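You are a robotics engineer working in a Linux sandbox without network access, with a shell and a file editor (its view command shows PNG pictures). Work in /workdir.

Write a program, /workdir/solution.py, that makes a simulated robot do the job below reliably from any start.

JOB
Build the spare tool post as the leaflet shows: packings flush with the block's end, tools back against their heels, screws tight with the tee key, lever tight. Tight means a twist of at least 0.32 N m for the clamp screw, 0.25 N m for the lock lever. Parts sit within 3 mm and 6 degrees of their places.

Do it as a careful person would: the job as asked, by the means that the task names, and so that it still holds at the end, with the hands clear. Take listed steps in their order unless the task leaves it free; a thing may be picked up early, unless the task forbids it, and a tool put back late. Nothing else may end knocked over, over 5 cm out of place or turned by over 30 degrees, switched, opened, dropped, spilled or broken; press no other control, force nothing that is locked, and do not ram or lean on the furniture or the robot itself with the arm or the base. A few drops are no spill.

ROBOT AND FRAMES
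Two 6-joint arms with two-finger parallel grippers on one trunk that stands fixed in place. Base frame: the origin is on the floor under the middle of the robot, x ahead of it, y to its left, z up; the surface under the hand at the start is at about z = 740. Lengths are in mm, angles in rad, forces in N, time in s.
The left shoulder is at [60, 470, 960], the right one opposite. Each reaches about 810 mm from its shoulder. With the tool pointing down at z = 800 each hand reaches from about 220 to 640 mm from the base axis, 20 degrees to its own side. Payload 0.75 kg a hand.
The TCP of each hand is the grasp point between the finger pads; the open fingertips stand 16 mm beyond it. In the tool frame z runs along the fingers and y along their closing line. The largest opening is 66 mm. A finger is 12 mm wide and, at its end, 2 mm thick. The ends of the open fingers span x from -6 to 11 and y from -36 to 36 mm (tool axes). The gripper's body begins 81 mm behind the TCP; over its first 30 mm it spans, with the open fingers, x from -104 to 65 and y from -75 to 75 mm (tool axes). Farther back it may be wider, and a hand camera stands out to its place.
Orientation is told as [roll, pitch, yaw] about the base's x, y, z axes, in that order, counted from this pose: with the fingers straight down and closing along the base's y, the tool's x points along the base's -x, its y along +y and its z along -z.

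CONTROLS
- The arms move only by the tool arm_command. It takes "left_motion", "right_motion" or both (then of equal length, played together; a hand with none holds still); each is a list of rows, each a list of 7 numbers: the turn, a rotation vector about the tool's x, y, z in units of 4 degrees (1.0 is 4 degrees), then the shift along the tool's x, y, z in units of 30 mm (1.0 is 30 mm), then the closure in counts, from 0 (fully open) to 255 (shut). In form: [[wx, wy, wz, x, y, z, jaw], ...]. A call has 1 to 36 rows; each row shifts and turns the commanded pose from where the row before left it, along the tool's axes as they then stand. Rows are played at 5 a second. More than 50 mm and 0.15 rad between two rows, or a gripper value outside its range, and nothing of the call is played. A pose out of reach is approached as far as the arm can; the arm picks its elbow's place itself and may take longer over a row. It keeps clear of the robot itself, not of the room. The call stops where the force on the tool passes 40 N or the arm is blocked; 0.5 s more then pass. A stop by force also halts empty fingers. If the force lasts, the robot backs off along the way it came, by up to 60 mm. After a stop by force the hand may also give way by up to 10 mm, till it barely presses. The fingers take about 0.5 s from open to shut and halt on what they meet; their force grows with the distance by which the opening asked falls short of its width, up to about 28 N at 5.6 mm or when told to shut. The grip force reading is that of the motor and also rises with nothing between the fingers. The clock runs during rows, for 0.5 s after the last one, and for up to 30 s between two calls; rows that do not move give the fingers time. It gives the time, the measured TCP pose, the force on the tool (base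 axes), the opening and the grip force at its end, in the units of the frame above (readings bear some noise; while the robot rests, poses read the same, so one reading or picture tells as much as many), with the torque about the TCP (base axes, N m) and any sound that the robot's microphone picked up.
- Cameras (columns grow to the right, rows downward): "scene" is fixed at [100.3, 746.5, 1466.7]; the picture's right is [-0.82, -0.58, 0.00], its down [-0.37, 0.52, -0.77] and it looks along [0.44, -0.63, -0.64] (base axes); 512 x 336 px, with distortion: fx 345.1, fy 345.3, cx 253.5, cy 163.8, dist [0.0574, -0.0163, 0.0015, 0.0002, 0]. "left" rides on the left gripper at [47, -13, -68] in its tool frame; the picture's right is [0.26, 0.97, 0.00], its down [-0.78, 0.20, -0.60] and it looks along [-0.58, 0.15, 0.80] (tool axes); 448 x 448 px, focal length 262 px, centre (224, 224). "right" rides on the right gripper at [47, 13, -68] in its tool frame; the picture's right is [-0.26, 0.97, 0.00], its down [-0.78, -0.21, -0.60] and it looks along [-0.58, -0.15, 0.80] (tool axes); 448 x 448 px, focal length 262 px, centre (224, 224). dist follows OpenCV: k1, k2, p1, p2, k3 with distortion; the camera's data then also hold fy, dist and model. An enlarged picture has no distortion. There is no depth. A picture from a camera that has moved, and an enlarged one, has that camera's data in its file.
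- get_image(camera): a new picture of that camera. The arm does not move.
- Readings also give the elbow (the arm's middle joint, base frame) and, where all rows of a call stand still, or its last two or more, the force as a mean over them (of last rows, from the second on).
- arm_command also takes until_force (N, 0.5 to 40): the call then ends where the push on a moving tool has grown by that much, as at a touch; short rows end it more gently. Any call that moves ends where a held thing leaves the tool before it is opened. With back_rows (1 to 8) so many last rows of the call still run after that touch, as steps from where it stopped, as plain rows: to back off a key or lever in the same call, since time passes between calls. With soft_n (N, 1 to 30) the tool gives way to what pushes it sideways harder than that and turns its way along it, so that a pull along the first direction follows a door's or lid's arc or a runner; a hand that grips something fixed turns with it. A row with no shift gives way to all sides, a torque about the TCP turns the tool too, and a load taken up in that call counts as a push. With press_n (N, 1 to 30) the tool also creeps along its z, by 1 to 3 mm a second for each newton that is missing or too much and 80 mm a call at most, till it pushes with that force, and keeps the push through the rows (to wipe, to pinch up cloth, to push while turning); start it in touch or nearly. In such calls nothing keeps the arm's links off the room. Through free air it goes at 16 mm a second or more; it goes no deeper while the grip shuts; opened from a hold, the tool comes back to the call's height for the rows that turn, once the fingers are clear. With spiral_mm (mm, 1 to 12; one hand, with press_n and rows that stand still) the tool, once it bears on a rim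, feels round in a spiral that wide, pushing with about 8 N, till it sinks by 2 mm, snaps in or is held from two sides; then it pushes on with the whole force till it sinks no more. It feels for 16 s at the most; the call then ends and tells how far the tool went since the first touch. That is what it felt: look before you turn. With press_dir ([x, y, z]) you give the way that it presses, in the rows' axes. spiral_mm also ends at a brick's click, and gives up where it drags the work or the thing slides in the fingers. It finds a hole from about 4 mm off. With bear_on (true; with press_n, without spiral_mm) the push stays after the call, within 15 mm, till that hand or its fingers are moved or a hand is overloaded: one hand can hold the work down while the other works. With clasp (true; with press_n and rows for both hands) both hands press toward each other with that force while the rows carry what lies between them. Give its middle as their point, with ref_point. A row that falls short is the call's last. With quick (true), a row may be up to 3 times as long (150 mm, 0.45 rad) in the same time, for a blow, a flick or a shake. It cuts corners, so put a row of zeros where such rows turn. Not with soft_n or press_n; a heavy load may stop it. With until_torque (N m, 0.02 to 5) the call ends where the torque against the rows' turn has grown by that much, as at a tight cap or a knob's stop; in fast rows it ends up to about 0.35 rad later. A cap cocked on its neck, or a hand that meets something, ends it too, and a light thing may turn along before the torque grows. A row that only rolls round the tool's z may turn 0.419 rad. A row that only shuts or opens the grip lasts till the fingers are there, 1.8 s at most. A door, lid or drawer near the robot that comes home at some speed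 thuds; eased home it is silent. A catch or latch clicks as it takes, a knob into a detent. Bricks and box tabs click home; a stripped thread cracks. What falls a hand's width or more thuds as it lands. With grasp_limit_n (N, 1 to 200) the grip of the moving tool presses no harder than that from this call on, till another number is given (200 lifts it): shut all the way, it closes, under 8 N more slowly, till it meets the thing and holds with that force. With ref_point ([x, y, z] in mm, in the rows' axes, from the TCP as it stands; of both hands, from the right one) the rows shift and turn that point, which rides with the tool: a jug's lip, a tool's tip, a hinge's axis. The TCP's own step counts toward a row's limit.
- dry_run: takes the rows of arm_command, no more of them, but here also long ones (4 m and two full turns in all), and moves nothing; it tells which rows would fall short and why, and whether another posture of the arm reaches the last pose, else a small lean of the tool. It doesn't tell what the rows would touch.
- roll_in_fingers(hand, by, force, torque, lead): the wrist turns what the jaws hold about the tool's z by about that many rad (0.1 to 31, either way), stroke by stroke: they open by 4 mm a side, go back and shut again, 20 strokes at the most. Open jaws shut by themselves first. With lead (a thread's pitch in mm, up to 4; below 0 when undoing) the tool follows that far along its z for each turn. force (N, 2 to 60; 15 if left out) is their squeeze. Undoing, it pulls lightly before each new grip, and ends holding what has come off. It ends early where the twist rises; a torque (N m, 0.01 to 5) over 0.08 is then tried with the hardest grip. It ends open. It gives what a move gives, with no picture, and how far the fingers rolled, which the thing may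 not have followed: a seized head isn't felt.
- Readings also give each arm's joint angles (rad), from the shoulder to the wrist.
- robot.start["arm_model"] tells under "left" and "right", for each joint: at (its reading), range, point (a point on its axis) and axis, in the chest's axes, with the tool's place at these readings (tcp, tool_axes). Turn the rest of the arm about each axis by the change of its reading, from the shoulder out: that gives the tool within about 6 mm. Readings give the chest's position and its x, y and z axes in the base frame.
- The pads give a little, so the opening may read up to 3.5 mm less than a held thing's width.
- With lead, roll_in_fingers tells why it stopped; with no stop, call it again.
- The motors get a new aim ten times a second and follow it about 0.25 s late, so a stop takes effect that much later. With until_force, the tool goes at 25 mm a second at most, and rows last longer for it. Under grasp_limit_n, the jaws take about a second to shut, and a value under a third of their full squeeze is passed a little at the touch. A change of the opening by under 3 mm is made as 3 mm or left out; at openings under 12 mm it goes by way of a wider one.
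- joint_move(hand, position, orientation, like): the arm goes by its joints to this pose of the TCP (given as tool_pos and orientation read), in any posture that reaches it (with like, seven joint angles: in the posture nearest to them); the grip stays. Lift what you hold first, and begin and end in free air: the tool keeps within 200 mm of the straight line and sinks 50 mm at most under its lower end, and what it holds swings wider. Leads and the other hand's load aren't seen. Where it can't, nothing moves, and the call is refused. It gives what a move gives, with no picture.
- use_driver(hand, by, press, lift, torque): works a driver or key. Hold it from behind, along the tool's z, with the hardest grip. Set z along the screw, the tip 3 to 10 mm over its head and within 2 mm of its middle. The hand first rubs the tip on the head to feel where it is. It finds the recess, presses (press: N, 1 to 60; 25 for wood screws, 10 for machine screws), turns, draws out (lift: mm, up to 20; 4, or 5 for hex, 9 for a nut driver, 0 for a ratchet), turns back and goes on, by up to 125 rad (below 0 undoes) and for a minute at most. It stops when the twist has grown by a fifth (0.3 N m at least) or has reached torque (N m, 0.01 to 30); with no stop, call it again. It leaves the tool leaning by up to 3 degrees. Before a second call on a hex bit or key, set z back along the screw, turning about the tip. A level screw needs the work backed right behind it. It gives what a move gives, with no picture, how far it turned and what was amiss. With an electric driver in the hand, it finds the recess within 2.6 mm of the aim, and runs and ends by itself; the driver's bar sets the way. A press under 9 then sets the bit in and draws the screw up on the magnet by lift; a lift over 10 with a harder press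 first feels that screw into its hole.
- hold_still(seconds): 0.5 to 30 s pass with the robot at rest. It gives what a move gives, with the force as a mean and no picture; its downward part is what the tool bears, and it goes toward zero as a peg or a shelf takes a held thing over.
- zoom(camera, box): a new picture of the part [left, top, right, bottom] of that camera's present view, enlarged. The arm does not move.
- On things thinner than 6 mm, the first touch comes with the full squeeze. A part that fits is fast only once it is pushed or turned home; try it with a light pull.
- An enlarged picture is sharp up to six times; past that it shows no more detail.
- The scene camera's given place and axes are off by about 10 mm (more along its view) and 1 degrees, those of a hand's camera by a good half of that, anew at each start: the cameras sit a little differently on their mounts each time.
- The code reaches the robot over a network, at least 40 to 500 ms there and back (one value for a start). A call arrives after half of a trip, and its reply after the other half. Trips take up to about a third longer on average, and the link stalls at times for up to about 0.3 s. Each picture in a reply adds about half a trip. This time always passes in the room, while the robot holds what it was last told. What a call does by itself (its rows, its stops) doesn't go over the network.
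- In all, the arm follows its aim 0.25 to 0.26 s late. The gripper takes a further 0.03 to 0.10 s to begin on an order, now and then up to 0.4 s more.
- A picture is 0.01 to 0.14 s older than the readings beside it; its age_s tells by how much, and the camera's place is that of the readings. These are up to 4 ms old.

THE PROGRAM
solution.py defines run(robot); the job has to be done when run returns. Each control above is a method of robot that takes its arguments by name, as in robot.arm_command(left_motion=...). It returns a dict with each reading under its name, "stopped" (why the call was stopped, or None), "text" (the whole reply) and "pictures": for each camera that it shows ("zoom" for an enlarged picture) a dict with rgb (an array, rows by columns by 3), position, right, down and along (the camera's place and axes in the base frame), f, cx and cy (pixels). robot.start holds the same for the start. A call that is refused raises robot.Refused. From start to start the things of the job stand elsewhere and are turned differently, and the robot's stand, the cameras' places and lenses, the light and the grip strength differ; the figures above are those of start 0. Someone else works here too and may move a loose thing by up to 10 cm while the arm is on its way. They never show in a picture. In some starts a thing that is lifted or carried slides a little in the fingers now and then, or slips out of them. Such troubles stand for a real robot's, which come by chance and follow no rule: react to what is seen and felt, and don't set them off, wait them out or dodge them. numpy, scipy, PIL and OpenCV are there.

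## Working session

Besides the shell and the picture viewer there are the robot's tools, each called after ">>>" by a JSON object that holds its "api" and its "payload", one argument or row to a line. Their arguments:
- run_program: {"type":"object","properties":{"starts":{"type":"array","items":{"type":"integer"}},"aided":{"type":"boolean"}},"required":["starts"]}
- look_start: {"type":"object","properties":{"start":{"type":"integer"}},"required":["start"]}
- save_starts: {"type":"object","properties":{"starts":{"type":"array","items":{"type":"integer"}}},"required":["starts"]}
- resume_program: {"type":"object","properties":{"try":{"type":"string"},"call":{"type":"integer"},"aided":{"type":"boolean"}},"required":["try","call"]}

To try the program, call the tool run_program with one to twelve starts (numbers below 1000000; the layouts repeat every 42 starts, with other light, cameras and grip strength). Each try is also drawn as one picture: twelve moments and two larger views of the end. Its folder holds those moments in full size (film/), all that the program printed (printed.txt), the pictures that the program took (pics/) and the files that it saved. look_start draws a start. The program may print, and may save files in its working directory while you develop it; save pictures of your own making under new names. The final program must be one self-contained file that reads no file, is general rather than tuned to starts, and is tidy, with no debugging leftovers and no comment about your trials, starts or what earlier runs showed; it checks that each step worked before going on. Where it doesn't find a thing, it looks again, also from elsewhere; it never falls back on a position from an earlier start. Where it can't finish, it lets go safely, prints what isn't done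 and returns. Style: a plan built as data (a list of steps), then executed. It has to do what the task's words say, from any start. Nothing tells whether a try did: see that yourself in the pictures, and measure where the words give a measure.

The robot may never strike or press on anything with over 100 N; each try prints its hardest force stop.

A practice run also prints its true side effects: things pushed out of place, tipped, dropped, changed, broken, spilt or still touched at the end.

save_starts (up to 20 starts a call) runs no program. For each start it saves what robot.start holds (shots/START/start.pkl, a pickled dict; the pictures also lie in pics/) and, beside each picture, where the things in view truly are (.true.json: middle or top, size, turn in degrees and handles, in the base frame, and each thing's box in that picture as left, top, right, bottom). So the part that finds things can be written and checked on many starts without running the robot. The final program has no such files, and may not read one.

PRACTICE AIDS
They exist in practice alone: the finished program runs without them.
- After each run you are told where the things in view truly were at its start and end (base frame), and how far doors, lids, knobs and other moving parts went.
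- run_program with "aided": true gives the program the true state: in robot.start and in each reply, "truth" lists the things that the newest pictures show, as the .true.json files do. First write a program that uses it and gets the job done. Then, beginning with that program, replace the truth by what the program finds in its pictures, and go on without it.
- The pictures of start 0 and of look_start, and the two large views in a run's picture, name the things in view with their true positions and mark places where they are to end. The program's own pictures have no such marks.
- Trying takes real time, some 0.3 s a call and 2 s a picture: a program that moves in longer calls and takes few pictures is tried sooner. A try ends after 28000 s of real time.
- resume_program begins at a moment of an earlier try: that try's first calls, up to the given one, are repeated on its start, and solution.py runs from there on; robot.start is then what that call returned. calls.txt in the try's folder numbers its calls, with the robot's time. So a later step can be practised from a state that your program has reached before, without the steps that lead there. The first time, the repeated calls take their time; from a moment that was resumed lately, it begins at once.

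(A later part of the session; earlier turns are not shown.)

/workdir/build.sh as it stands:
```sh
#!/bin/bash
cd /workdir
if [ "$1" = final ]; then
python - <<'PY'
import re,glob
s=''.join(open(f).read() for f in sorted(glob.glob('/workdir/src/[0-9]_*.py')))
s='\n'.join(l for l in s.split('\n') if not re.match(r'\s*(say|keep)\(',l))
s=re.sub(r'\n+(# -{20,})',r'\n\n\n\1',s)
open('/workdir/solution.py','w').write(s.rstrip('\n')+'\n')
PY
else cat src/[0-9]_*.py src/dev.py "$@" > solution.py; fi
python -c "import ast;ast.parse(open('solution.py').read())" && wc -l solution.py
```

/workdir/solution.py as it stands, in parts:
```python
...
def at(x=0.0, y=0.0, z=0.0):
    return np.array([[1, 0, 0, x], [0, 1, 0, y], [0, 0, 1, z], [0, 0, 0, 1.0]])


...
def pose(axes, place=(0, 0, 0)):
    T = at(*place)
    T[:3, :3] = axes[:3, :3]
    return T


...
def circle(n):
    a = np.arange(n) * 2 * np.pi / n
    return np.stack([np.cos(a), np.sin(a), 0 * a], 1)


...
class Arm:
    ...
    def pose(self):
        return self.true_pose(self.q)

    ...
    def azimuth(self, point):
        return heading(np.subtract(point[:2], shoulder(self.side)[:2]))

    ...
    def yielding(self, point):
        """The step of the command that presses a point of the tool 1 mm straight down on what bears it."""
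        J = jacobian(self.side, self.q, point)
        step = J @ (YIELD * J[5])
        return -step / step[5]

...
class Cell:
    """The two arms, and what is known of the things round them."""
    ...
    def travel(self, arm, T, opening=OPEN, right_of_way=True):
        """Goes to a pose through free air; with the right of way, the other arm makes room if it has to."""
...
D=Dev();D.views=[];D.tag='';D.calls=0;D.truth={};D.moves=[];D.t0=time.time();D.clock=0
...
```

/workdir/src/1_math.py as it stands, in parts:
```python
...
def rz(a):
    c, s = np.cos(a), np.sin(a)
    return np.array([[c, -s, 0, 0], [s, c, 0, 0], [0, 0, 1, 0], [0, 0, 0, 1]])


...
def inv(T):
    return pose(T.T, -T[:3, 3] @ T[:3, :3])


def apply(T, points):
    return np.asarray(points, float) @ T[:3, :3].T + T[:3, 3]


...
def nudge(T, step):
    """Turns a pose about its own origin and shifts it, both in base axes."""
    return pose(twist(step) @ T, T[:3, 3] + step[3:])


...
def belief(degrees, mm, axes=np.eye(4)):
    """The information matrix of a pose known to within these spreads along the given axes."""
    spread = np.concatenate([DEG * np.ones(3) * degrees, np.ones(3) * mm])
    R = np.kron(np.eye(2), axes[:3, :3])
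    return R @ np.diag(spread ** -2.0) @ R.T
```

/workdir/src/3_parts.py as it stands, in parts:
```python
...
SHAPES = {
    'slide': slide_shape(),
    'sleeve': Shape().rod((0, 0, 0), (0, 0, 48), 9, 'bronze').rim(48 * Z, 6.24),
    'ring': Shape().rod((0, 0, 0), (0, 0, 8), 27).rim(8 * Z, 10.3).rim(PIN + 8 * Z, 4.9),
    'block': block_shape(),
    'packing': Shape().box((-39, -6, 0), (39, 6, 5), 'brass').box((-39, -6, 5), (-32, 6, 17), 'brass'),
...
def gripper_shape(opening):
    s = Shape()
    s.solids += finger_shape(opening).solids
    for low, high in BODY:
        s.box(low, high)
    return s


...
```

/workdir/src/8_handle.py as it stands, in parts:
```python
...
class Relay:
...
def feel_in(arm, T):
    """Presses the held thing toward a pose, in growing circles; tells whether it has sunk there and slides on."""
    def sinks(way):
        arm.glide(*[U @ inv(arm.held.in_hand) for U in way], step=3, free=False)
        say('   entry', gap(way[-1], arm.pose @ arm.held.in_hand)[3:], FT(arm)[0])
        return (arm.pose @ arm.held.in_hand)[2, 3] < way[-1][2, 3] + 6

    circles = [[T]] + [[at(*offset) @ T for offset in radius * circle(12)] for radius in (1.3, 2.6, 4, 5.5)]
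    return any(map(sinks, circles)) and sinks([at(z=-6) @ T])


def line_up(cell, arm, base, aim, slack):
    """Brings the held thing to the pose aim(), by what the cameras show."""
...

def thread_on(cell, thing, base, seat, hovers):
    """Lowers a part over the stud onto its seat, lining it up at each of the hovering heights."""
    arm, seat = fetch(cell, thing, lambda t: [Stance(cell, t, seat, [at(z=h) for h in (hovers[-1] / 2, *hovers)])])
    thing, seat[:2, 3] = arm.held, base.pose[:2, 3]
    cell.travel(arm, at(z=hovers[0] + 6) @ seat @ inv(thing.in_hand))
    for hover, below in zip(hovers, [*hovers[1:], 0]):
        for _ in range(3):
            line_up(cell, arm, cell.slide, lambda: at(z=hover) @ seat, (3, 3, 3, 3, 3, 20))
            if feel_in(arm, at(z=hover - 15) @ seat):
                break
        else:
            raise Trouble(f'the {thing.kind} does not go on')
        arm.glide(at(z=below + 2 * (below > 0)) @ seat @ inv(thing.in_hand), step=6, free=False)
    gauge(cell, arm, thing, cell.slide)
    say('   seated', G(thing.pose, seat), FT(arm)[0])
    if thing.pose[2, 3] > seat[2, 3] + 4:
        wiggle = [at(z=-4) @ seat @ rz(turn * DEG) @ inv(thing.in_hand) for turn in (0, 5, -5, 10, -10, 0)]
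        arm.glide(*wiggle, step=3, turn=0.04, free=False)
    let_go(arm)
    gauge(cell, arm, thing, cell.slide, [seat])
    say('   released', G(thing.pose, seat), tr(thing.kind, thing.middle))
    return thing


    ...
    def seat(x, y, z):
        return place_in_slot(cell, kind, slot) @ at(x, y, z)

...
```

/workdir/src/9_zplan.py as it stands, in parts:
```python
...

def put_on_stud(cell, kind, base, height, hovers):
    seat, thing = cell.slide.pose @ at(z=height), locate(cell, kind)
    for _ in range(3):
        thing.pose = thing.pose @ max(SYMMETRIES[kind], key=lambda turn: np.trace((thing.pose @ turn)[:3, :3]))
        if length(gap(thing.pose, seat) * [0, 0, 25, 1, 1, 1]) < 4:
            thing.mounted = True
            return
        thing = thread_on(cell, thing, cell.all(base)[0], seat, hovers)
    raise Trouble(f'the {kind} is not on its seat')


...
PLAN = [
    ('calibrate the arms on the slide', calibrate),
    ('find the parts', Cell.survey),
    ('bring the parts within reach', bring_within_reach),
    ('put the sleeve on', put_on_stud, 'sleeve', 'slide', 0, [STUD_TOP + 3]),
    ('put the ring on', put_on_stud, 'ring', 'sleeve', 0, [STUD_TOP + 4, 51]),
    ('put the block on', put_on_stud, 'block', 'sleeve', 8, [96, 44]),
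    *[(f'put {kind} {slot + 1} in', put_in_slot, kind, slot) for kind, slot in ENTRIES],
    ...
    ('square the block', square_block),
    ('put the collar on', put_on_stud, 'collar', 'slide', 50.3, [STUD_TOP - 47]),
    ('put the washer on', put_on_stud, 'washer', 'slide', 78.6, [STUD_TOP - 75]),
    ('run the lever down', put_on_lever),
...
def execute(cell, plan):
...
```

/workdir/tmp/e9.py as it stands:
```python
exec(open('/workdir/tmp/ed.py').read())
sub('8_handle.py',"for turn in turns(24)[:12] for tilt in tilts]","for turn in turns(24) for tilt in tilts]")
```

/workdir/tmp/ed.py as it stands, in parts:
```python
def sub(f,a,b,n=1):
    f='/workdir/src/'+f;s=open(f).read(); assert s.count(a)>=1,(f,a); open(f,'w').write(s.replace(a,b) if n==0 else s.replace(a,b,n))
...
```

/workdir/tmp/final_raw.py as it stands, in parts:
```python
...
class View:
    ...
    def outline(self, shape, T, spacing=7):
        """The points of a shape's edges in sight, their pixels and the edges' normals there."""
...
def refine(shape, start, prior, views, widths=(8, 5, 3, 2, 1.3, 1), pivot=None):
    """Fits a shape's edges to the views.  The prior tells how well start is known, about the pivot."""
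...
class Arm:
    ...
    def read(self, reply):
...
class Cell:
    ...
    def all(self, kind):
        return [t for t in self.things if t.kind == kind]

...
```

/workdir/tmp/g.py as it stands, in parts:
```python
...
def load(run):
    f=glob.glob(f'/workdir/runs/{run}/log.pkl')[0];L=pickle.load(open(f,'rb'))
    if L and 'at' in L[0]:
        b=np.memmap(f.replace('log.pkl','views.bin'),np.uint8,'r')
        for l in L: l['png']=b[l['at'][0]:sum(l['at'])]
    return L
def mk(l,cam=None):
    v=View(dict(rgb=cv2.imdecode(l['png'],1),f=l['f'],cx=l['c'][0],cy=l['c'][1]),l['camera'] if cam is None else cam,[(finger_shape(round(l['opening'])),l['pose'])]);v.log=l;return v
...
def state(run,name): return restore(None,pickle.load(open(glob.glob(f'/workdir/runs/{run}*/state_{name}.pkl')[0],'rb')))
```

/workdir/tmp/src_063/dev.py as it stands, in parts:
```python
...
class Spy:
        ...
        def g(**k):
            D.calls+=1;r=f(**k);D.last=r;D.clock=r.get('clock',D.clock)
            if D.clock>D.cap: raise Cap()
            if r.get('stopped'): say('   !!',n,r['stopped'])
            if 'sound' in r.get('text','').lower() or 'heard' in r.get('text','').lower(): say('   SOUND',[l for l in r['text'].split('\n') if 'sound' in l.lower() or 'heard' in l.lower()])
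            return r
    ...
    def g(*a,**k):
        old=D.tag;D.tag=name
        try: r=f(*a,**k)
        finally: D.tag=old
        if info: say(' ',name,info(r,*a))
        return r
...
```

```bash
cd /workdir && cat tmp/mock.py | head -60; sed -n 150,320p src/2_vision.py
```

```text
exec(open('/workdir/tmp/g.py').read())
def say(*a): print(*[str(x)[:100] for x in a])
def send(self,**k):
    self.rows=[]
    if self.goal is not None: self.q=self.goal.copy()
    self.opening=max(self.width-1 if self.held else 0,OPEN*(1-self.jaw/255))
Arm.send=send
Arm.resync=lambda s:None
def gauge(cell,arm,thing,base,guesses=()):
    if thing is arm.held: thing.pose=arm.pose@thing.in_hand
    return []
def remeasure(*a): return True
def ktr(*a): return ''
def parts(): return ''
def tr(*a): return ''
def find_socket(cell,n): cell.sockets[n]=0.3
def close_on(cell,arm,thing,T,g,skew=0.0):
    G_, width = (column[g] for column in grasps(thing.kind)[:2])
    cell.travel(arm, skewed(T @ G_, skew) @ at(z=-LOOK), 42);arm.glide(skewed(T@G_,skew))
    arm.held, arm.grasp, arm.width, thing.in_hand = thing, g, width, inv(G_);arm.grip(0)
def find_in_hand(*a): pass
Cell.inspect=lambda s,t:True
Cell.view=lambda *a:None
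Cell.aimed=lambda *a:None
def prep(run,n):
    c=state(run,n)
    for a in c.arms: a.reply={a.side+'_ft_torque':[0,0,0.6],a.side+'_contact_force':[0,0,0]};a.goal=None
    return c
def G(A,B): g=gap(A,B);return f"(rot {g[:3]/DEG} mm {g[3:]})"
def FT(a): return 0,0
    def ground(self, pixels, height):
        """Where the rays through these pixels meet a level plane."""
        flat = (np.asarray(pixels, float) - self.centre) / self.f
        rays = flat @ self.camera[:3, :2].T + self.camera[:3, 2]
        return self.camera[:3, 3] + rays * (height - self.camera[2, 3]) / np.minimum(rays[..., 2:], -0.05)

    def sees(self, points):
        u, eye = self.pixels(points), self.camera[:3, 3]
        seen = ((u > 2) & (u < len(self.rgb) - 3)).all(1) & ((points - eye) @ self.camera[:3, 2] > 15)
        for shape, T in self.blockers:
            rays, middle = points[seen] - eye, apply(T, shape.middle) - eye
            if (length(np.cross(unit(rays), middle)) < shape.radius).any():
                seen[seen] = ~shape.hides(apply(inv(T), eye), apply(inv(T), points[seen]))
        return seen

    def outline(self, shape, T, spacing=7):
        """The points of a shape's edges in sight, their pixels and the edges' normals there."""
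        eye = apply(inv(T), self.camera[:3, 3])
        points, directions = shape.edges(eye, max(0.5, spacing * length(eye) / self.f))
        points = apply(T, points)
        seen = self.sees(points)
        points, directions = points[seen], directions[seen] @ T[:3, :3].T
        u = self.pixels(points)
        return points, u, unit(self.pixels(points + 0.01 * directions) - u)[:, ::-1] * [1, -1]

    def crossings(self, u, normals, reach):
        """The picture's edges met along each normal: how far away they are and how clear."""
        steps, tangents = np.arange(-reach, reach + 1), normals[:, ::-1] * [1, -1]
        gx = gy = 0
        for aside in (-1.5, 0, 1.5):
            where = ((u + aside * tangents)[:, None] + steps[:, None] * normals[:, None]).astype(np.float32)
            gx, gy = (s + cv2.remap(g, where, None, cv2.INTER_LINEAR) / 3 for s, g in ((gx, self.gx), (gy, self.gy)))
        across, lengthwise = (length(gx * d[:, None, :1] + gy * d[:, None, 1:]) for d in (normals, tangents))
        a, b, c = across[:, :-2], across[:, 1:-1], across[:, 2:]
        offsets = steps[1:-1] + np.clip((a - c) / np.minimum(2 * (a - 2 * b + c), -1e-9), -0.5, 0.5)
        return offsets, np.where((b >= a) & (b > c), edge_strength(b, lengthwise[:, 1:-1]), 0)

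    def edge_map(self, direction, low, high):
        """How near each pixel of a box is to an edge with a normal, given in eighths of a half turn."""
        (a, b), (c, d), (x, y, _) = np.maximum(low, 0), high, circle(16)[direction]
        gx, gy = self.gx[b:d, a:c], self.gy[b:d, a:c]
        g = np.float32(edge_strength(length(gx * x + gy * y), length(gy * x - gx * y)))
        g = cv2.GaussianBlur(cv2.dilate(g, np.ones((3, 3))), (0, 0), 1.5)
        return np.pad(g, ((b - low[1], d - b - g.shape[0]), (a - low[0], c - a - g.shape[1])))

    def paints(self):
        """How much each pixel looks like each paint, by the logarithms of red / green and green / blue."""
        logs = np.log(cv2.GaussianBlur(self.rgb.astype(np.float32), (0, 0), 1.0) + 18)
        u, v, level = logs[..., 0] - logs[..., 1], logs[..., 1] - logs[..., 2], logs[..., 0]
        misfit = np.array([np.min([(u - a) ** 2 + (v - b) ** 2 for a, b in tints], 0) for tints in TINTS.values()])
        like = np.exp((misfit.min(0) - misfit) / 0.01)
        like /= like.sum(0)
        glare = like[1] * (self.rgb[..., 1] > 225) / 2
        like[1:3] += [-glare, glare]
        usual = np.average(level, weights=like[0] + 1e-6)
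        return np.dstack([*like, like[1] * np.clip(0.5 + 3 * (usual - level), 0, 1)]).astype(np.float16)

    def paints_on(self, grid, size):
        """The paints seen on a level grid, weighted by how steeply each is looked at."""
        K = np.array([[self.f, 0, self.centre[0]], [0, self.f, self.centre[1]], [0, 0, 1]])
        rays = np.dstack([*np.indices(self.clear.shape)[::-1], self.clear * 0 + 1]) @ np.linalg.inv(K).T
        weights = np.float32(self.clear * np.maximum(-unit(rays) @ self.camera[2, :3], 0) ** 4)
        return cv2.warpPerspective(self.paints * weights[..., None], K @ inv(self.camera)[:3] @ grid, size,
                                   flags=cv2.WARP_INVERSE_MAP | cv2.INTER_NEAREST)

    def silhouette(self, *placed):
        """For each pixel, the number of the paint that the (shape, pose) pairs put there, else 0."""
        mask = np.zeros(self.rgb.shape[:2], np.uint8)
        for shape, T in placed:
            for hull, paint in shape.solids:
                corners = apply(T, hull.points)
                if ((corners - self.camera[:3, 3]) @ self.camera[:3, 2]).max() > 15:
                    outline = cv2.convexHull(np.int32(8 * self.pixels(corners)))
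                    cv2.fillConvexPoly(mask, outline, PAINTS.index(paint), shift=3)
        return mask

    def clear(self):
        """The pixels that no blocker covers."""
        return cv2.erode(np.uint8(self.silhouette(*self.blockers) == 0), np.ones((5, 5)), borderValue=0)

    def scale(self, point):
        """Pixels to the mm at a point."""
        return self.f / length(point - self.camera[:3, 3])

    def overlap(self, shape, T):
        """How well a shape covers its paints, and leaves none of them uncovered close by."""
        mask = self.silhouette((shape, T))
        near = cv2.dilate(mask, np.ones((int(16 * self.scale(apply(T, shape.middle))) | 1,) * 2))
        where = (near > 0) & (self.clear > 0)
        likes, inside = self.paints[where] @ LIKENESS, mask[where] > 0
        like = likes[np.arange(len(likes)), np.where(inside, mask[where], near[where])]
        return like[inside].sum() / (inside.sum() + like[~inside].sum() + 1)

    def colours(self, shape, T):
        """How well the picture agrees at each green or brass point of a shape that is in sight."""
        found = []
        for paint, alike in (('green', ['green']), ('brass', ['brass', 'wood'])):
            points = shape.skin[0][shape.skin[1] == paint]
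            points = apply(T, points[~shape.hides(apply(inv(T), self.camera[:3, 3]), points)])
            u, v = self.pixels(points[self.sees(points)]).astype(int).T
            found += list(self.paints[v, u] @ np.isin(PAINTS, alike))
        return found

    def best_shift(self, shape, T, reach):
        """The shift in pixels that lays a shape's edges best on the picture's, and how well."""
        points, u, normals = self.outline(shape, T, 8)
        total, reach, directions = 0, int(min(reach, 60)), np.round(heading(normals.T) * 8 / np.pi).astype(int) % 8
        for direction in set(directions):
            pixels = u[directions == direction].round().astype(int)
            near = self.edge_map(direction, pixels.min(0) - reach - 4, pixels.max(0) + reach + 5)
            for a, b in pixels - pixels.min(0) + 4:
                total = total + near[b:b + 2 * reach + 1:2, a:a + 2 * reach + 1:2]
        if len(u) == 0:
            return np.zeros(2), 0.0
        return np.array(np.unravel_index(total.argmax(), total.shape))[::-1] * 2 - reach, total.max() / (len(u) + 5)

    def slid(self, shape, T, reach, level=False):
        """A pose moved across the picture, or on its level, to where its edges fit best."""
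        middle = apply(T, shape.middle if shape.solids else np.zeros(3))
        shift, _ = self.best_shift(shape, T, reach)
        if level and unit(middle - self.camera[:3, 3])[2] < -0.35:
            return at(*self.ground(self.pixels(middle) + shift, middle[2]) - middle) @ T
        return at(*self.camera[:3, :2] @ shift * apply(inv(self.camera), middle)[2] / self.f) @ T


def shows_colours(views, shape, T):
    """False if the views should show green or brass of a shape at T, and none does."""
    found = [np.mean(colours) for view in views if len(colours := view.colours(shape, T)) > 12]
    return max(found, default=1) > 0.1


@dataclass
class Fit:
    pose: np.ndarray
    information: np.ndarray
    score: float
    points: int


def refine(shape, start, prior, views, widths=(8, 5, 3, 2, 1.3, 1), pivot=None):
    """Fits a shape's edges to the views.  The prior tells how well start is known, about the pivot."""
    to_pivot = np.eye(4) if pivot is None else at(*apply(inv(start), pivot))
    first = T = start @ to_pivot
    for width in widths:
        rows, offsets, strengths = [], [], []
        for view in views:
            points, u, normals = view.outline(shape, T @ inv(to_pivot))
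            if len(points) < 3:
                continue
            P = apply(inv(view.camera), points)
            pull = view.f / P[:, 2:] * np.c_[normals, -(normals * P[:, :2]).sum(1) / P[:, 2]] @ view.camera[:3, :3].T
            rows.append(np.c_[np.cross(points - T[:3, 3], pull), pull])
            for store, found in zip((offsets, strengths), view.crossings(u, normals, int(3 * width + 2))):
                store.append(found)
        if sum(map(len, rows)) < 8:
            return Fit(start, np.zeros((6, 6)), 0.0, 0)
        J, offsets, strengths = (np.concatenate(part) for part in (rows, offsets, strengths))
        step, so_far = np.zeros(6), gap(T, first)
        for _ in range(4):
            votes = strengths * np.exp(-0.5 * ((offsets - (J @ step)[:, None]) / width) ** 2)
            total = votes.sum(1)
            weights = total / (total + 0.25) / (2 * width) ** 2
            information = J.T @ (J * weights[:, None])
            wanted = (votes * offsets).sum(1) / (total + 1e-9)
            step = np.linalg.solve(information + prior, J.T @ (weights * wanted) - prior @ so_far)
        T = nudge(T, step)
    score = (strengths * np.exp(-0.5 * ((offsets - (J @ step)[:, None]) / 1.5) ** 2)).max(1).mean()
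    return Fit(T @ inv(to_pivot), information, score, len(J))
```

```bash
cd /workdir && cat > tmp/sl.py <<'E'
exec(open('/workdir/tmp/g.py').read())
def say(*a):pass
for run in sys.argv[1:]:
    L=load(run);c=state(run,'3' if '068' not in run else '4');sl=c.all('sleeve')[0];S=c.slide.pose
    print(run,'sleeve model',(inv(S)@sl.pose)[:3,3])
    for a,b in zip(L,L[1:]):
        if a['tag']=='gauge' and b['tag']=='gauge' and a['side']=='left' and b['call']==a['call']+1:
            fs=[f for f in a['fits'] if f[0] in('ring','block')]
            if not fs: continue
            f=max(fs,key=lambda f:f[2]);h=(inv(S)@f[1])[:3,3]
            if not 46<h[2]<60: continue
            vs=[]
            for l,o in ((a,b),(b,a)):
                v=mk(l,[x for x in l['fits'] if x[0]==f[0]][-1][5]);v.blockers+=[(SHAPES[f[0]],f[1]),(gripper_shape(round(o['opening'])),o['pose']),(SHAPES['slide'],S)]
                if f[0]=='block': v.blockers+=[(SHAPES['ring'],S)]
                vs.append(v)
            r=refine(sl.shape,sl.pose,belief((.7,.7,3),(2,2,1.5)),vs,(10,7,5,3,2,1.3,1),sl.middle)
            print('  ',b['call'],f[0],h,'sleeve',(inv(S)@r.pose)[:3,3],'top',apply(inv(S)@r.pose,48*Z),round(r.score,2),r.points,[len(v.outline(sl.shape,r.pose)[0]) for v in vs])
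        if b['call']>400: break
E
python tmp/sl.py 068_start27 065_start27 065_start2{0,1,2,3,4,5,8,9}
```

```text
068_start27 sleeve model [0.91 0.49 0.58]
   209 ring [ 1.19  0.77 51.52] sleeve [-0.28  0.07  1.6 ] top [-0.39  0.02 49.6 ] 0.85 101 [56, 45]
   224 ring [ 0.98 -1.92 50.64] sleeve [-0.12  0.39  0.24] top [-0.08  0.29 48.24] 0.75 119 [49, 69]
   234 ring [ 2.91  2.26 48.31] sleeve [0.09 0.5  1.62] top [ 0.26  0.23 49.62] 0.82 94 [39, 54]
   284 ring [ 0.51  0.85 54.62] sleeve [-0.26  0.16  1.37] top [-0.08  0.3  49.37] 0.83 97 [59, 38]
   296 ring [ 1.23 -0.03 52.09] sleeve [-0.22 -0.56  1.34] top [-0.13 -0.08 49.33] 0.83 112 [57, 56]
   303 ring [ 1.44  1.65 52.34] sleeve [-0.2  -0.58  1.3 ] top [-0.11 -0.14 49.3 ] 0.84 110 [55, 55]
   323 ring [ 1.39 -0.04 51.36] sleeve [-0.13 -0.36  1.36] top [-0.14 -0.12 49.36] 0.82 95 [35, 53]
   360 block [-0.    0.55 50.8 ] sleeve [ 0.36 -0.22  0.58] top [ 0.33 -0.15 48.58] 0.77 28 [18, 10]
065_start27 sleeve model [0.91 0.49 0.58]
   152 ring [ 0.33  0.27 53.32] sleeve [ 0.37 -0.12  1.49] top [ 0.53  0.06 49.49] 0.83 92 [58, 34]
065_start20 sleeve model [-0.52  0.29  1.34]
   217 ring [-2.29  1.65 50.71] sleeve [-0.44  0.11  1.78] top [-0.45  0.15 49.78] 0.86 96 [40, 56]
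   253 block [-2.46  0.21 55.73] sleeve [-0.14  1.03  2.01] top [-0.24  1.03 50.01] 0.76 35 [35, 0]
065_start21 sleeve model [-0.54  0.46  1.43]
   133 ring [ 0.48  0.03 53.95] sleeve [-0.38 -0.07  1.56] top [-0.47  0.02 49.56] 0.83 100 [41, 59]
   173 block [-0.53  1.51 51.71] sleeve [0.09 0.33 1.43] top [-0.28  0.16 49.43] 0.84 39 [17, 22]
065_start22 sleeve model [0.3  0.02 0.55]
   139 ring [-0.3   0.   53.69] sleeve [-0.18 -0.39  1.65] top [-0.49 -0.34 49.65] 0.79 94 [41, 53]
   184 block [ 1.25  0.16 54.06] sleeve [ 0.12 -0.33  0.55] top [-0.04 -0.2  48.55] 0.89 29 [7, 22]
065_start23 sleeve model [ 0.01 -0.69  1.08]
   132 ring [ 1.35 -0.26 54.31] sleeve [-0.31 -0.16  1.23] top [-0.16  0.1  49.23] 0.74 91 [33, 58]
   139 ring [ 0.29 -1.32 50.86] sleeve [-0.26 -0.3   1.42] top [-0.5  -0.1  49.42] 0.81 83 [27, 56]
   180 block [ 0.33 -0.73 51.74] sleeve [ 0.31 -0.02  1.08] top [ 0.36  0.09 49.08] 0.8 19 [4, 15]
065_start24 sleeve model [0.01 0.14 1.11]
   134 ring [-0.48  0.14 52.78] sleeve [-0.03 -0.66  1.81] top [-0.31 -0.68 49.81] 0.86 91 [33, 58]
   171 block [-1.47  0.21 52.65] sleeve [ 0.16 -0.29  1.11] top [ 0.13 -0.42 49.11] 0.83 38 [16, 22]
065_start25 sleeve model [0.05 0.05 0.98]
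   156 ring [-0.62  1.84 49.93] sleeve [-0.43 -0.29  2.06] top [-0.47 -0.27 50.06] 0.82 90 [55, 35]
   197 block [ 1.54 -1.72 55.81] sleeve [ 0.38 -0.32  0.99] top [ 0.23 -0.08 48.98] 0.81 34 [17, 17]
065_start28 sleeve model [-0.14  0.64  1.32]
   129 ring [-0.05  0.64 52.55] sleeve [-0.05  0.24  1.59] top [-0.27  0.19 49.58] 0.85 98 [41, 57]
   171 block [-0.35  0.1  53.72] sleeve [-0.53  0.5   1.32] top [-0.65  0.42 49.32] 0.76 15 [0, 15]
065_start29 sleeve model [-0.    0.21  0.28]
   174 ring [ 0.58 -1.77 54.19] sleeve [-0.21 -0.29  1.46] top [-0.37 -0.34 49.46] 0.87 101 [43, 58]
   215 block [-0.85  0.66 54.83] sleeve [ 0.79 -0.25  0.28] top [ 0.4  -0.57 48.28] 0.88 40 [16, 24]
```

```bash
cd /workdir && python - <<'E'
import sys; sys.path.insert(0,'tmp')
from ed import sub,cut
sub('8_handle.py','"""Presses the held thing toward a pose, in growing circles; tells whether it has sunk there and slides on."""','"""Presses the held thing toward a pose, and round it; tells whether it has sunk there and slides on."""')
sub('8_handle.py',"""    circles = [[T]] + [[at(*offset) @ T for offset in radius * circle(12)] for radius in (1.3, 2.6, 4, 5.5)]
    return any(map(sinks, circles)) and sinks([at(z=-6) @ T])
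""","""    return (sinks([T]) or sinks([at(*offset) @ T for offset in 1.3 * circle(12)])) and sinks([at(z=-6) @ T])
""")
sub('8_handle.py',"def thread_on(cell, thing, base, seat, hovers):","def thread_on(cell, thing, seat, hovers):")
sub('8_handle.py',"""    thing, seat[:2, 3] = arm.held, base.pose[:2, 3]
    cell.travel(arm, at(z=hovers[0] + 6) @ seat @ inv(thing.in_hand))
    for hover, below in zip(hovers, [*hovers[1:], 0]):
        for _ in range(3):
            line_up(cell, arm, cell.slide, lambda: at(z=hover) @ seat, (3, 3, 3, 3, 3, 20))
            if feel_in(arm, at(z=hover - 15) @ seat):
                break
""","""    thing, above = arm.held, at(z=hovers[0] + 6) @ seat
    cell.travel(arm, above @ inv(thing.in_hand))
    for hover, below in zip(hovers, [*hovers[1:], 0]):
        for x, y, _ in (0 * X, 0 * X, *1.4 * circle(4)):
            line_up(cell, arm, cell.slide, lambda: at(x, y, hover) @ seat, (3, 3, 3, 3, 3, 20))
            arm.way_out = above @ inv(thing.in_hand)
            if feel_in(arm, at(x, y, hover - 15) @ seat):
                break
""")
sub('9_zplan.py',"def put_on_stud(cell, kind, base, height, hovers):","def put_on_stud(cell, kind, height, hovers):")
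sub('9_zplan.py',"thread_on(cell, thing, cell.all(base)[0], seat, hovers)","thread_on(cell, thing, seat, hovers)")
for a,b in (("'sleeve', 'slide', 0","'sleeve', 0"),("'ring', 'sleeve', 0","'ring', 0"),("'block', 'sleeve', 8","'block', 8"),("'collar', 'slide', 50.3","'collar', 50.3"),("'washer', 'slide', 78.6","'washer', 78.6")): sub('9_zplan.py',a,b)
E
grep -n "put_on_stud" src/9_zplan.py
cat > exp/stud.py <<'E'
def experiment(robot):
    D.cap=900
    execute(Cell(robot), PLAN[:6])
E
./build.sh exp/stud.py && python tmp/undef.py solution.py | grep -v ^unused
```

```text
30:def put_on_stud(cell, kind, height, hovers):
85:    ('put the sleeve on', put_on_stud, 'sleeve', 0, [STUD_TOP + 3]),
86:    ('put the ring on', put_on_stud, 'ring', 0, [STUD_TOP + 4, 51]),
87:    ('put the block on', put_on_stud, 'block', 8, [96, 44]),
95:    ('put the collar on', put_on_stud, 'collar', 50.3, [STUD_TOP - 47]),
96:    ('put the washer on', put_on_stud, 'washer', 78.6, [STUD_TOP - 75]),
2770 solution.py
never used: {'os', 'resume', 'seen', 'shots', 'run', 'sys', 'put_in_screw', 'tighten'}
```

>>> {"api": "run_program", "payload": {
  "starts": [27,69,49,56],
  "aided": true
}}

```text
start 27: the program ran to its end; ended at 434 s after 202 calls; force stops 0; side effects: none; picture: runs/069_start27/film.png
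truly, at the start (base frame, mm): bronze pivot sleeve middle [564.0, 118.0, 764.0], turned 11.0 degrees; seating ring middle [587.0, -82.0, 744.0], turned 144.0 degrees; slotted tool block middle [425.0, 80.0, 761.0], turned -93.0 degrees; heeled packing middle [387.0, 370.0, 748.0], turned -136.0 degrees; green lathe tool middle [582.0, 425.0, 746.0], turned -23.0 degrees; heeled packing middle [465.0, 295.0, 762.0], turned -92.0 degrees; green lathe tool middle [567.0, 252.0, 746.0], turned -166.0 degrees; tall post collar middle [328.0, -211.0, 754.0], turned -33.0 degrees; brass thrust washer middle [575.0, -191.0, 762.0], turned -90.0 degrees; clamp screw middle [520.0, -268.0, 745.0], turned 108.0 degrees; clamp screw middle [440.0, -274.0, 745.0], turned -71.0 degrees; clamp screw middle [350.0, -402.0, 761.0], turned -90.0 degrees; clamp screw middle [287.0, -350.0, 745.0], turned 172.0 degrees; lock lever middle [615.0, -343.0, 762.0], turned -113.0 degrees; screw block middle [350.0, -380.0, 751.0], turned -90.0 degrees
truly, at the end (base frame, mm): bronze pivot sleeve middle [460.0, -70.0, 818.0], turned -7.0 degrees; seating ring middle [460.0, -69.0, 798.0], turned -89.0 degrees; slotted tool block middle [460.0, -70.0, 823.0], turned -90.0 degrees; heeled packing middle [387.0, 370.0, 748.0], turned -136.0 degrees; green lathe tool middle [582.0, 425.0, 746.0], turned -23.0 degrees; heeled packing middle [465.0, 295.0, 762.0], turned -92.0 degrees; tall post collar middle [328.0, -211.0, 754.0], turned -33.0 degrees; brass thrust washer middle [575.0, -191.0, 762.0], turned -90.0 degrees; clamp screw middle [520.0, -268.0, 745.0], turned 108.0 degrees; clamp screw middle [440.0, -274.0, 745.0], turned -71.0 degrees; clamp screw middle [350.0, -402.0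, 761.0], turned -90.0 degrees; clamp screw middle [287.0, -350.0, 745.0], turned 172.0 degrees; lock lever middle [615.0, -343.0, 762.0], turned -113.0 degrees; washer peg middle [575.0, -191.0, 752.0], turned -90.0 degrees; tool post leaflet middle [765.0, -67.0, 873.0], turned -90.0 degrees; screw block middle [350.0, -380.0, 751.0], turned -90.0 degrees
The tool post is built.

start 69: the program ran to its end; ended at 479 s after 207 calls; force stops 0; side effects: none; picture: runs/069_start69/film.png
truly, at the start (base frame, mm): bronze pivot sleeve middle [564.0, 118.0, 764.0], turned 11.0 degrees; seating ring middle [587.0, -82.0, 744.0], turned 144.0 degrees; slotted tool block middle [425.0, 80.0, 761.0], turned -93.0 degrees; heeled packing middle [387.0, 370.0, 748.0], turned -136.0 degrees; green lathe tool middle [582.0, 425.0, 746.0], turned -23.0 degrees; heeled packing middle [465.0, 295.0, 762.0], turned -92.0 degrees; green lathe tool middle [567.0, 252.0, 746.0], turned -166.0 degrees; tall post collar middle [328.0, -211.0, 754.0], turned -33.0 degrees; brass thrust washer middle [575.0, -191.0, 762.0], turned -90.0 degrees; clamp screw middle [520.0, -268.0, 745.0], turned 108.0 degrees; clamp screw middle [440.0, -274.0, 745.0], turned -71.0 degrees; clamp screw middle [350.0, -402.0, 761.0], turned -90.0 degrees; clamp screw middle [287.0, -350.0, 745.0], turned 172.0 degrees; lock lever middle [615.0, -343.0, 762.0], turned -113.0 degrees; screw block middle [350.0, -380.0, 751.0], turned -90.0 degrees; packing rest middle [466.0, 320.0, 747.0], turned -92.0 degrees
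truly, at the end (base frame, mm): bronze pivot sleeve middle [460.0, -70.0, 818.0], turned -7.0 degrees; seating ring middle [460.0, -70.0, 798.0], turned -90.0 degrees; slotted tool block middle [460.0, -70.0, 823.0], turned -90.0 degrees; heeled packing middle [465.0, 295.0, 762.0], turned -92.0 degrees; tall post collar middle [328.0, -211.0, 754.0], turned -33.0 degrees; brass thrust washer middle [575.0, -191.0, 762.0], turned -90.0 degrees; clamp screw middle [520.0, -268.0, 745.0], turned 108.0 degrees; clamp screw middle [440.0, -274.0, 745.0], turned -71.0 degrees; clamp screw middle [350.0, -402.0, 761.0], turned -90.0 degrees; clamp screw middle [287.0, -350.0, 745.0], turned 172.0 degrees; lock lever middle [615.0, -343.0, 762.0], turned -113.0 degrees; washer peg middle [575.0, -191.0, 752.0], turned -90.0 degrees; tool post leaflet middle [765.0, -67.0, 873.0], turned -90.0 degrees; packing rest middle [466.0, 320.0, 747.0], turned -92.0 degrees; screw block middle [350.0, -380.0, 751.0], turned -90.0 degrees
The tool post is built.

start 49: the program ran to its end; ended at 641 s after 255 calls; force stops 0; side effects: none; picture: runs/069_start49/film.png
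truly, at the start (base frame, mm): bronze pivot sleeve middle [593.0, -220.0, 764.0], turned -105.0 degrees; seating ring middle [526.0, 167.0, 744.0], turned -57.0 degrees; slotted tool block middle [406.0, 139.0, 761.0], turned 87.0 degrees; heeled packing middle [452.0, 349.0, 748.0], turned 98.0 degrees; green lathe tool middle [658.0, 256.0, 746.0], turned 159.0 degrees; heeled packing middle [461.0, 255.0, 759.0], turned 42.0 degrees; green lathe tool middle [552.0, 327.0, 746.0], turned 4.0 degrees; tall post collar middle [476.0, -392.0, 754.0], turned 105.0 degrees; brass thrust washer middle [493.0, -314.0, 762.0], turned -60.0 degrees; clamp screw middle [326.0, -281.0, 745.0], turned 135.0 degrees; clamp screw middle [327.0, -215.0, 745.0], turned 168.0 degrees; clamp screw middle [399.0, -257.0, 745.0], turned -71.0 degrees; clamp screw middle [327.0, -456.0, 745.0], turned -63.0 degrees; lock lever middle [590.0, -333.0, 762.0], turned -118.0 degrees; packing rest middle [469.0, 296.0, 747.0], turned -100.0 degrees; screw block middle [400.0, -380.0, 751.0], turned -90.0 degrees
truly, at the end (base frame, mm): bronze pivot sleeve middle [510.0, -70.0, 818.0], turned -143.0 degrees; seating ring middle [510.0, -70.0, 798.0], turned -89.0 degrees; slotted tool block middle [510.0, -70.0, 823.0], turned 90.0 degrees; tall post collar middle [476.0, -392.0, 754.0], turned 105.0 degrees; brass thrust washer middle [493.0, -314.0, 762.0], turned -60.0 degrees; clamp screw middle [326.0, -281.0, 745.0], turned 135.0 degrees; clamp screw middle [327.0, -215.0, 745.0], turned 168.0 degrees; clamp screw middle [399.0, -257.0, 745.0], turned -71.0 degrees; clamp screw middle [327.0, -456.0, 745.0], turned -63.0 degrees; lock lever middle [590.0, -333.0, 762.0],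 turned -118.0 degrees; washer peg middle [493.0, -314.0, 752.0], turned -60.0 degrees; tool post leaflet middle [837.0, -18.0, 873.0], turned -88.0 degrees; screw block middle [400.0, -380.0, 751.0], turned -90.0 degrees; red tee key middle [597.0, -438.0, 799.0], turned -65.0 degrees; key block middle [597.0, -438.0, 757.0], turned -65.0 degrees
the ring sits too askew in the fingers
there is no place to lay the ring down
there is no place to lay the ring down
there is no place to lay the ring down
The tool post is built.

start 56: the program ran to its end; ended at 403 s after 185 calls; force stops 0; side effects: none; picture: runs/069_start56/film.png
truly, at the start (base frame, mm): bronze pivot sleeve middle [512.0, 459.0, 764.0], turned -79.0 degrees; seating ring middle [355.0, 96.0, 744.0], turned -41.0 degrees; slotted tool block middle [415.0, 242.0, 761.0], turned 41.0 degrees; heeled packing middle [343.0, 460.0, 756.0], turned 130.0 degrees; green lathe tool middle [595.0, 473.0, 746.0], turned 113.0 degrees; heeled packing middle [369.0, 334.0, 748.0], turned 112.0 degrees; green lathe tool middle [530.0, 382.0, 746.0], turned -114.0 degrees; tall post collar middle [557.0, -247.0, 754.0], turned -94.0 degrees; brass thrust washer middle [476.0, -163.0, 762.0], turned -72.0 degrees; clamp screw middle [379.0, 15.0, 745.0], turned 47.0 degrees; clamp screw middle [457.0, -85.0, 745.0], turned -169.0 degrees; clamp screw middle [325.0, -207.0, 745.0], turned -87.0 degrees; clamp screw middle [399.0, -360.0, 745.0], turned -112.0 degrees; lock lever middle [591.0, -166.0, 751.0], turned -137.0 degrees; washer peg middle [476.0, -163.0, 752.0], turned -72.0 degrees; screw block middle [400.0, -230.0, 751.0], turned -90.0 degrees
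truly, at the end (base frame, mm): bronze pivot sleeve middle [510.0, 80.0, 818.0], turned -50.0 degrees; seating ring middle [510.0, 80.0, 798.0], turned -90.0 degrees; slotted tool block middle [510.0, 80.0, 823.0], turned 90.0 degrees; heeled packing middle [343.0, 460.0, 756.0], turned 130.0 degrees; green lathe tool middle [595.0, 473.0, 746.0], turned 113.0 degrees; heeled packing middle [369.0, 334.0, 748.0], turned 112.0 degrees; green lathe tool middle [530.0, 382.0, 746.0], turned -114.0 degrees; tall post collar middle [557.0, -247.0, 754.0], turned -94.0 degrees; brass thrust washer middle [476.0, -163.0, 762.0], turned -72.0 degrees; clamp screw middle [379.0, 15.0, 745.0], turned 47.0 degrees; clamp screw middle [457.0, -85.0, 745.0], turned -169.0 degrees; clamp screw middle [399.0, -360.0, 745.0], turned -112.0 degrees; lock lever middle [591.0, -166.0, 751.0], turned -137.0 degrees; washer peg middle [476.0, -163.0, 752.0], turned -72.0 degrees; screw block middle [400.0, -230.0, 751.0], turned -90.0 degrees; tool post leaflet middle [742.0, 130.0, 873.0], turned -82.0 degrees
The tool post is built.
```

```bash
cd /workdir; for s in 27 69 56; do grep -E "lined|  entry|seated" runs/069_start$s/log.txt | cut -c1-130; echo; done; awk '/##### put the ring on/{f=1} f' runs/069_start49/log.txt | grep -vE "^  File|^    [a-z~^]|^Trace|^$" | sed 's/np.float64//g'| cut -c1-190 | head -50
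```

```text
 102   234s    lined sleeve [-0.7  -0.16 -0.1 ] [ 1.   -1.1  -5.55] left [ 0.52 -0.1   0.58]
 103   236s    entry [-0.31  0.66 -2.7 ] [-1.4, 1.9, -1.1]
 104   238s    entry [-0.03  0.92 -1.9 ] [-0.6, 0.2, -1.5]
 108   244s    seated (rot [1.01 0.16 0.11] mm [0.11 0.8  0.98]) [-3.1, 5.0, -1.2]
 150   344s    lined ring [-1.15  1.15  1.35] [ 1.01 -0.11 -6.56] left [-0.33  0.23 -0.35]
 151   346s    entry [ 0.61 -0.05  1.07] [-5.7, -5.3, -4.0]
 152   348s    entry [0.28 0.3  0.59] [-3.8, -2.4, -2.6]
 156   353s    lined ring [ 0.02  0.09 -0.03] [-0.1   0.4   0.36] left [-0.1   0.4   0.36]
 157   356s    entry [-0.02 -0.42  1.12] [2.1, 1.9, -1.1]
 158   357s    entry [0.59 0.82 1.04] [-4.5, -3.4, -3.6]
 161   360s    seated (rot [ 0.1  -0.02  0.14] mm [0.5  0.95 0.22]) [-3.1, -1.9, -1.2]
 185   408s    lined block [-1.07 -0.24  1.19] [ 0.93 -0.65 -2.83] left [-0.04 -0.18 -0.46]
 186   411s    entry [-0.1   0.87  0.83] [1.8, -0.1, -7.4]
 187   413s    entry [0.33 0.86 1.87] [5.7, -5.3, -8.5]
 192   420s    lined block [ 0.74 -0.25 -0.  ] [ 1.11  0.97 -1.33] left [ 0.17 -0.15  0.23]
 193   422s    entry [ 0.34  0.79 -0.87] [3.2, -4.0, -7.6]
 194   424s    entry [0.27 0.01 0.41] [0.2, -0.9, -7.0]
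 198   429s    seated (rot [ 0.51 -0.28  0.  ] mm [0.36 0.25 1.6 ]) [4.8, -2.9, -8.7]

  90   226s    lined sleeve [ 0.02 -0.12 -0.07] [ 0.52  1.32 -9.06] left [-0.4   0.13 -0.62]
  91   229s    entry [ 0.38  0.48 -6.96] [-2.7, 3.1, 0.3]
  92   234s    entry [ 0.92  0.04 -1.99] [-1.9, 1.8, 0.3]
  93   236s    entry [ 0.31  0.21 -1.68] [1.1, -2.9, -1.9]
  97   243s    seated (rot [ 1.1  -0.13  0.07] mm [0.5  0.88 1.28]) [-0.9, 2.2, -1.5]
 143   356s    lined ring [-0.12 -0.53  0.22] [-1.98 -0.56 -5.7 ] left [ 0.1   0.45 -0.77]
 144   358s    entry [ 0.23 -0.31  2.58] [-1.9, -2.6, -3.4]
 145   360s    entry [-0.45  0.04  0.58] [0.4, 1.1, -2.1]
 154   374s    lined ring [ 0.26  0.17 -0.12] [-0.16 -0.6  -0.44] left [-0.58 -0.3  -1.03]
 155   377s    entry [0.54 0.61 2.45] [-1.9, -3.8, -2.0]
 156   379s    entry [0.77 0.53 2.98] [-1.1, -2.5, -2.7]
 160   384s    seated (rot [-0.94  2.44  0.3 ] mm [-0.4  -0.28  0.92]) [0.4, 0.1, -2.3]
 186   442s    lined block [-0.28 -0.42 -0.09] [ 1.07 -0.72 -8.81] left [ 0.48 -0.01 -0.58]
 187   444s    entry [ 0.45  0.57 -1.86] [1.5, -1.0, -7.0]
 188   446s    entry [0.39 0.18 0.28] [2.4, -2.0, -8.3]
 196   459s    lined block [ 0.22 -0.19 -0.05] [ 1.06 -0.35 -2.03] left [-0.03  0.05 -0.35]
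 197   461s    entry [ -0.46   1.95 -10.18] [-0.3, 2.1, -2.6]
 198   466s    entry [ 0.91  0.23 -3.24] [-0.8, 0.2, -6.7]
 199   468s    entry [-0.05  0.59 -1.8 ] [-0.3, -0.4, -7.6]
 202   471s    seated (rot [ 1.62  0.16 -0.19] mm [-0.02  0.51  3.84]) [-5.7, 4.3, -4.9]

  93   227s    lined sleeve [ 0.48 -0.17 -0.17] [ 0.21  1.12 -9.21] left [-0.32 -0.45 -0.73]
  94   229s    entry [ 0.45 -0.05 -0.03] [-0.1, 0.7, -1.6]
  95   232s    entry [ 0.71 -0.25  1.96] [1.2, -1.5, -4.0]
  99   238s    seated (rot [-0.05 -0.52  0.29] mm [ 0.19 -0.2   0.83]) [-0.5, 0.6, -1.0]
 123   287s    lined ring [ 0.37 -0.16  0.28] [ 0.96  0.86 -7.46] left [ 0.03 -0.07 -0.71]
 124   290s    entry [-0.53 -0.51  1.05] [-1.2, 1.3, -3.1]
 125   292s    entry [0.19 0.2  2.05] [1.3, 0.3, -3.4]
 131   300s    lined ring [-0.12  0.09  0.26] [-0.28  0.08  0.94] left [ 0.01 -0.48  0.64]
 132   303s    entry [-0.46 -0.62  1.36] [4.0, -4.1, -2.7]
 133   305s    entry [ 0.41 -0.8   0.24] [-5.2, 5.2, -3.3]
 137   310s    seated (rot [ 0.4   0.17 -0.26] mm [ 0.02 -0.18  1.01]) [3.7, -4.8, 0.2]
 165   372s    lined block [ 0.18  0.26 -0.33] [ 2.49  0.48 -7.77] left [ 0.16 -0.96  0.82]
 166   374s    entry [ 0.97 -0.96 -0.95] [-1.2, 3.4, -8.6]
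 167   376s    entry [-0.05 -0.95 -2.8 ] [-0.6, 2.7, -9.1]
 176   391s    lined block [ 0.4  -0.14 -0.02] [-0.1  -1.77 -1.91] left [-0.   -0.28 -0.21]
 177   393s    entry [ 1.18 -0.65 -0.26] [1.5, 0.7, -7.7]
 178   396s    entry [ 0.75  0.33 -0.25] [1.8, -1.5, -8.1]
 181   398s    seated (rot [ 0.43 -0.25  0.14] mm [0.35 0.37 1.09]) [3.9, -5.5, -6.0]

 103   283s ##### put the ring on
 107   292s    look ring 1.67 [522.9 164.4 739.4 | 0.4 1.5 31.5]
 107   292s   inspect ring True [522.9 164.4 739.4 | 0.4 1.5 31.5] (rot [-0.42  1.42  3.79] mm [-0.57  0.82 -0.74])
 117   322s   take ring left skew 0 moved (rot [ 0.09 -0.71  0.51] mm [-0.99  2.5  -1.41]) opening 53.3 of 54 tilt 23 score 0.77
 124   345s   set_down [366.7 25.2 740.0 | 0.0 0.0 30.0]
 128   357s    look ring 1.72 [368.3 21.8 742.2 | 0.7 -0.5 30.2]
 128   357s   inspect ring True [368.3 21.8 742.2 | 0.7 -0.5 30.2] (rot [ 0.9  -0.07  0.21] mm [ 1.56 -3.32  2.17])
 137   386s   take ring right skew 0 moved (rot [-1.01  0.08 -0.03] mm [ 0.89  0.78 -1.47]) opening 52.8 of 54 tilt 30 score 0.90
 141   395s   gauge [[('slide', (0.79), 259), ('ring', (0.73), 384)], [('slide', (0.86), 100), ('ring', (0.73), 384)]]
 144   402s    lined ring [-0.01 -0.56 -0.52] [ 0.46 -1.66 -5.74] left [0.27 0.05 0.14]
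 145   405s    entry [ 0.03 -0.29 -1.86] [1.5, 1.0, -1.7]
 146   407s    entry [ 0.11 -0.21 -1.04] [-5.2, -4.7, -4.2]
 150   412s   gauge [[('slide', (0.76), 336), ('ring', (0.72), 364)], [('slide', (0.67), 149), ('ring', (0.72), 364)]]
 154   422s    lined ring [-1.11  0.59  0.61] [ 1.36 -0.25 -2.74] left [ 0.23 -0.45 -0.65]
 155   425s    entry [-1.28 -2.15 -9.95] [-4.1, -3.8, 2.1]
 156   430s    entry [-0.35 -2.89 -9.92] [-8.2, -5.4, -0.3]
 158   430s   gauge [[('slide', (0.76), 256), ('ring', (0.19), 358), ('ring', (0.21), 355), ('ring', (0.74), 355)], [('slide', (0.67), 142), ('ring', (0.19), 358), ('ring', (0.21), 355), ('r
 160   436s    lined ring [12.01 -6.72  1.31] [-0.6  -1.18  4.79] left [-0.44 -0.34  0.08]
 162   436s   gauge [[('slide', (0.75), 302), ('ring', (0.73), 368)], [('slide', (0.73), 98), ('ring', (0.73), 368)]]
 162   436s    lined ring [ 0.08 -0.14 -0.33] [-0.4  -0.19  0.13] left [-0.4  -0.19  0.13]
 163   440s    entry [-1.24 -2.39 -9.69] [-6.1, -3.9, 2.6]
 164   445s    entry [ 0.37 -2.41 -6.69] [-2.6, -1.4, 0.3]
 167   449s   gauge [[('slide', (0.83), 267), ('ring', (0.26), 361), ('ring', (0.28), 340), ('ring', (0.77), 369)], [('slide', (0.73), 141), ('ring', (0.26), 361), ('ring', (0.28), 340), ('r
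 172   461s    lined ring [13.41 -8.06  1.39] [1.38 0.03 8.09] left [-0.12 -0.03 -0.09]
 174   461s   gauge [[('slide', (0.8), 366), ('ring', (0.69), 371)], [('slide', (0.82), 89), ('ring', (0.69), 371)]]
 179   472s    lined ring [ 1.77  0.76 -1.27] [-0.26  0.56  0.82] left [-0.08 -0.06  0.64]
 180   475s    entry [-1.06 -1.58 -9.49] [-6.7, -6.4, 4.1]
 181   480s    entry [ 0.08 -2.59 -7.15] [-5.2, -3.8, 3.8]
 183   480s   gauge [[('slide', (0.83), 271), ('ring', (0.36), 306), ('ring', (0.33), 255), ('ring', (0.78), 311)], [('slide', (0.67), 100), ('ring', (0.36), 306), ('ring', (0.33), 255), ('r
 186   487s    lined ring [13.71 -8.13  2.04] [-0.64  0.6   5.97] left [-0.17  0.06  0.63]
 188   487s   gauge [[('slide', (0.8), 339), ('ring', (0.8), 270)], [('slide', (0.79), 73), ('ring', (0.8), 270)]]
 193   498s    lined ring [-0.18  0.14 -0.72] [-0.73  0.24  0.69] left [-0.03 -0.41  0.81]
 194   501s    entry [-2.06 -0.85 -9.28] [-6.5, -7.9, 4.3]
 195   506s    entry [-0.24 -0.36 -4.85] [-5.6, -7.1, 2.0]
 196   509s    entry [-1.72 -0.18 -9.63] [-11.1, -12.1, 8.2]
 199   511s   gauge [[('slide', (0.71), 207), ('ring', (0.36), 253), ('ring', (0.36), 253), ('ring', (0.81), 268)], [('slide', (0.66), 109), ('ring', (0.36), 253), ('ring', (0.36), 253), ('r
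 199   511s    TROUBLE Traceback (most recent call last):
<run_path>.Trouble: the ring sits too askew in the fingers
 201   518s    TROUBLE Traceback (most recent call last):
<run_path>.Trouble: there is no place to lay the ring down
 203   521s    TROUBLE Traceback (most recent call last):
<run_path>.Trouble: there is no place to lay the ring down
 205   525s    TROUBLE Traceback (most recent call last):
<run_path>.Trouble: there is no place to lay the ring down
 216   554s   gauge [[('slide', (0.81), 459), ('ring', (0.06), 314), ('ring', (0.84), 178), ('ring', (0.84), 177), ('ring', (0.84), 177), ('ring', (0.83), 174), ('ring', (0.84), 166), ('ring
 216   554s == kept 4
 216   554s ##### put the block on
 220   566s    look block 1.77 [403.2 136.8 741.6 | -0.3 -0.1 -4.3]
 220   566s   inspect block True [403.2 136.8 741.6 | -0.3 -0.1 -4.3] (rot [  -0.01   -0.69 -178.87] mm [-0.34  0.46  0.87])
 228   588s   take block left skew 0 moved (rot [ 0.35 -0.27  0.61] mm [-0.1   1.81 -0.74]) opening 52.0 of 52 tilt 60 score 0.79
```

```bash
cd /workdir && python - <<'E'
import sys; sys.path.insert(0,'tmp')
from ed import sub,cut
sub('8_handle.py','"""Presses the held thing toward a pose, and round it; tells whether it has sunk there and slides on."""','"""Presses the held thing down from a pose, and rubs it round; tells whether it has sunk there and slides on."""')
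sub('8_handle.py',"""    return (sinks([T]) or sinks([at(*offset) @ T for offset in 1.3 * circle(12)])) and sinks([at(z=-6) @ T])
""","""    pressed = nudge(T, 12 * arm.yielding(arm.held.in_hand[:3, 3]))
    return (sinks([T, pressed]) or sinks([at(*aside) @ pressed for aside in 1.6 * circle(12)])) and sinks([at(z=-18) @ T])
""")
sub('8_handle.py',"for x, y, _ in (0 * X, 0 * X, *1.4 * circle(4)):","for x, y, _ in apply(rz(arm.azimuth(seat[:3, 3])), [0 * X, *-1.2 * circle(4), 0 * X]):")
sub('8_handle.py',"feel_in(arm, at(x, y, hover - 15) @ seat)","feel_in(arm, at(x, y, hover - 3) @ seat)")
E
cat > exp/stud.py <<'E'
def experiment(robot):
    D.cap=900
    execute(Cell(robot), PLAN[:6])
E
./build.sh exp/stud.py && python tmp/undef.py solution.py | grep -v ^unused; grep -n "def apply" -A4 src/1_math.py; grep -n "def circle" -A4 src/1_math.py
```

```text
2771 solution.py
never used: {'resume', 'seen', 'tighten', 'put_in_screw', 'shots', 'os', 'sys', 'run'}
79:def apply(T, points):
80-    return np.asarray(points, float) @ T[:3, :3].T + T[:3, 3]
81-
82-
83-def length(v):
```

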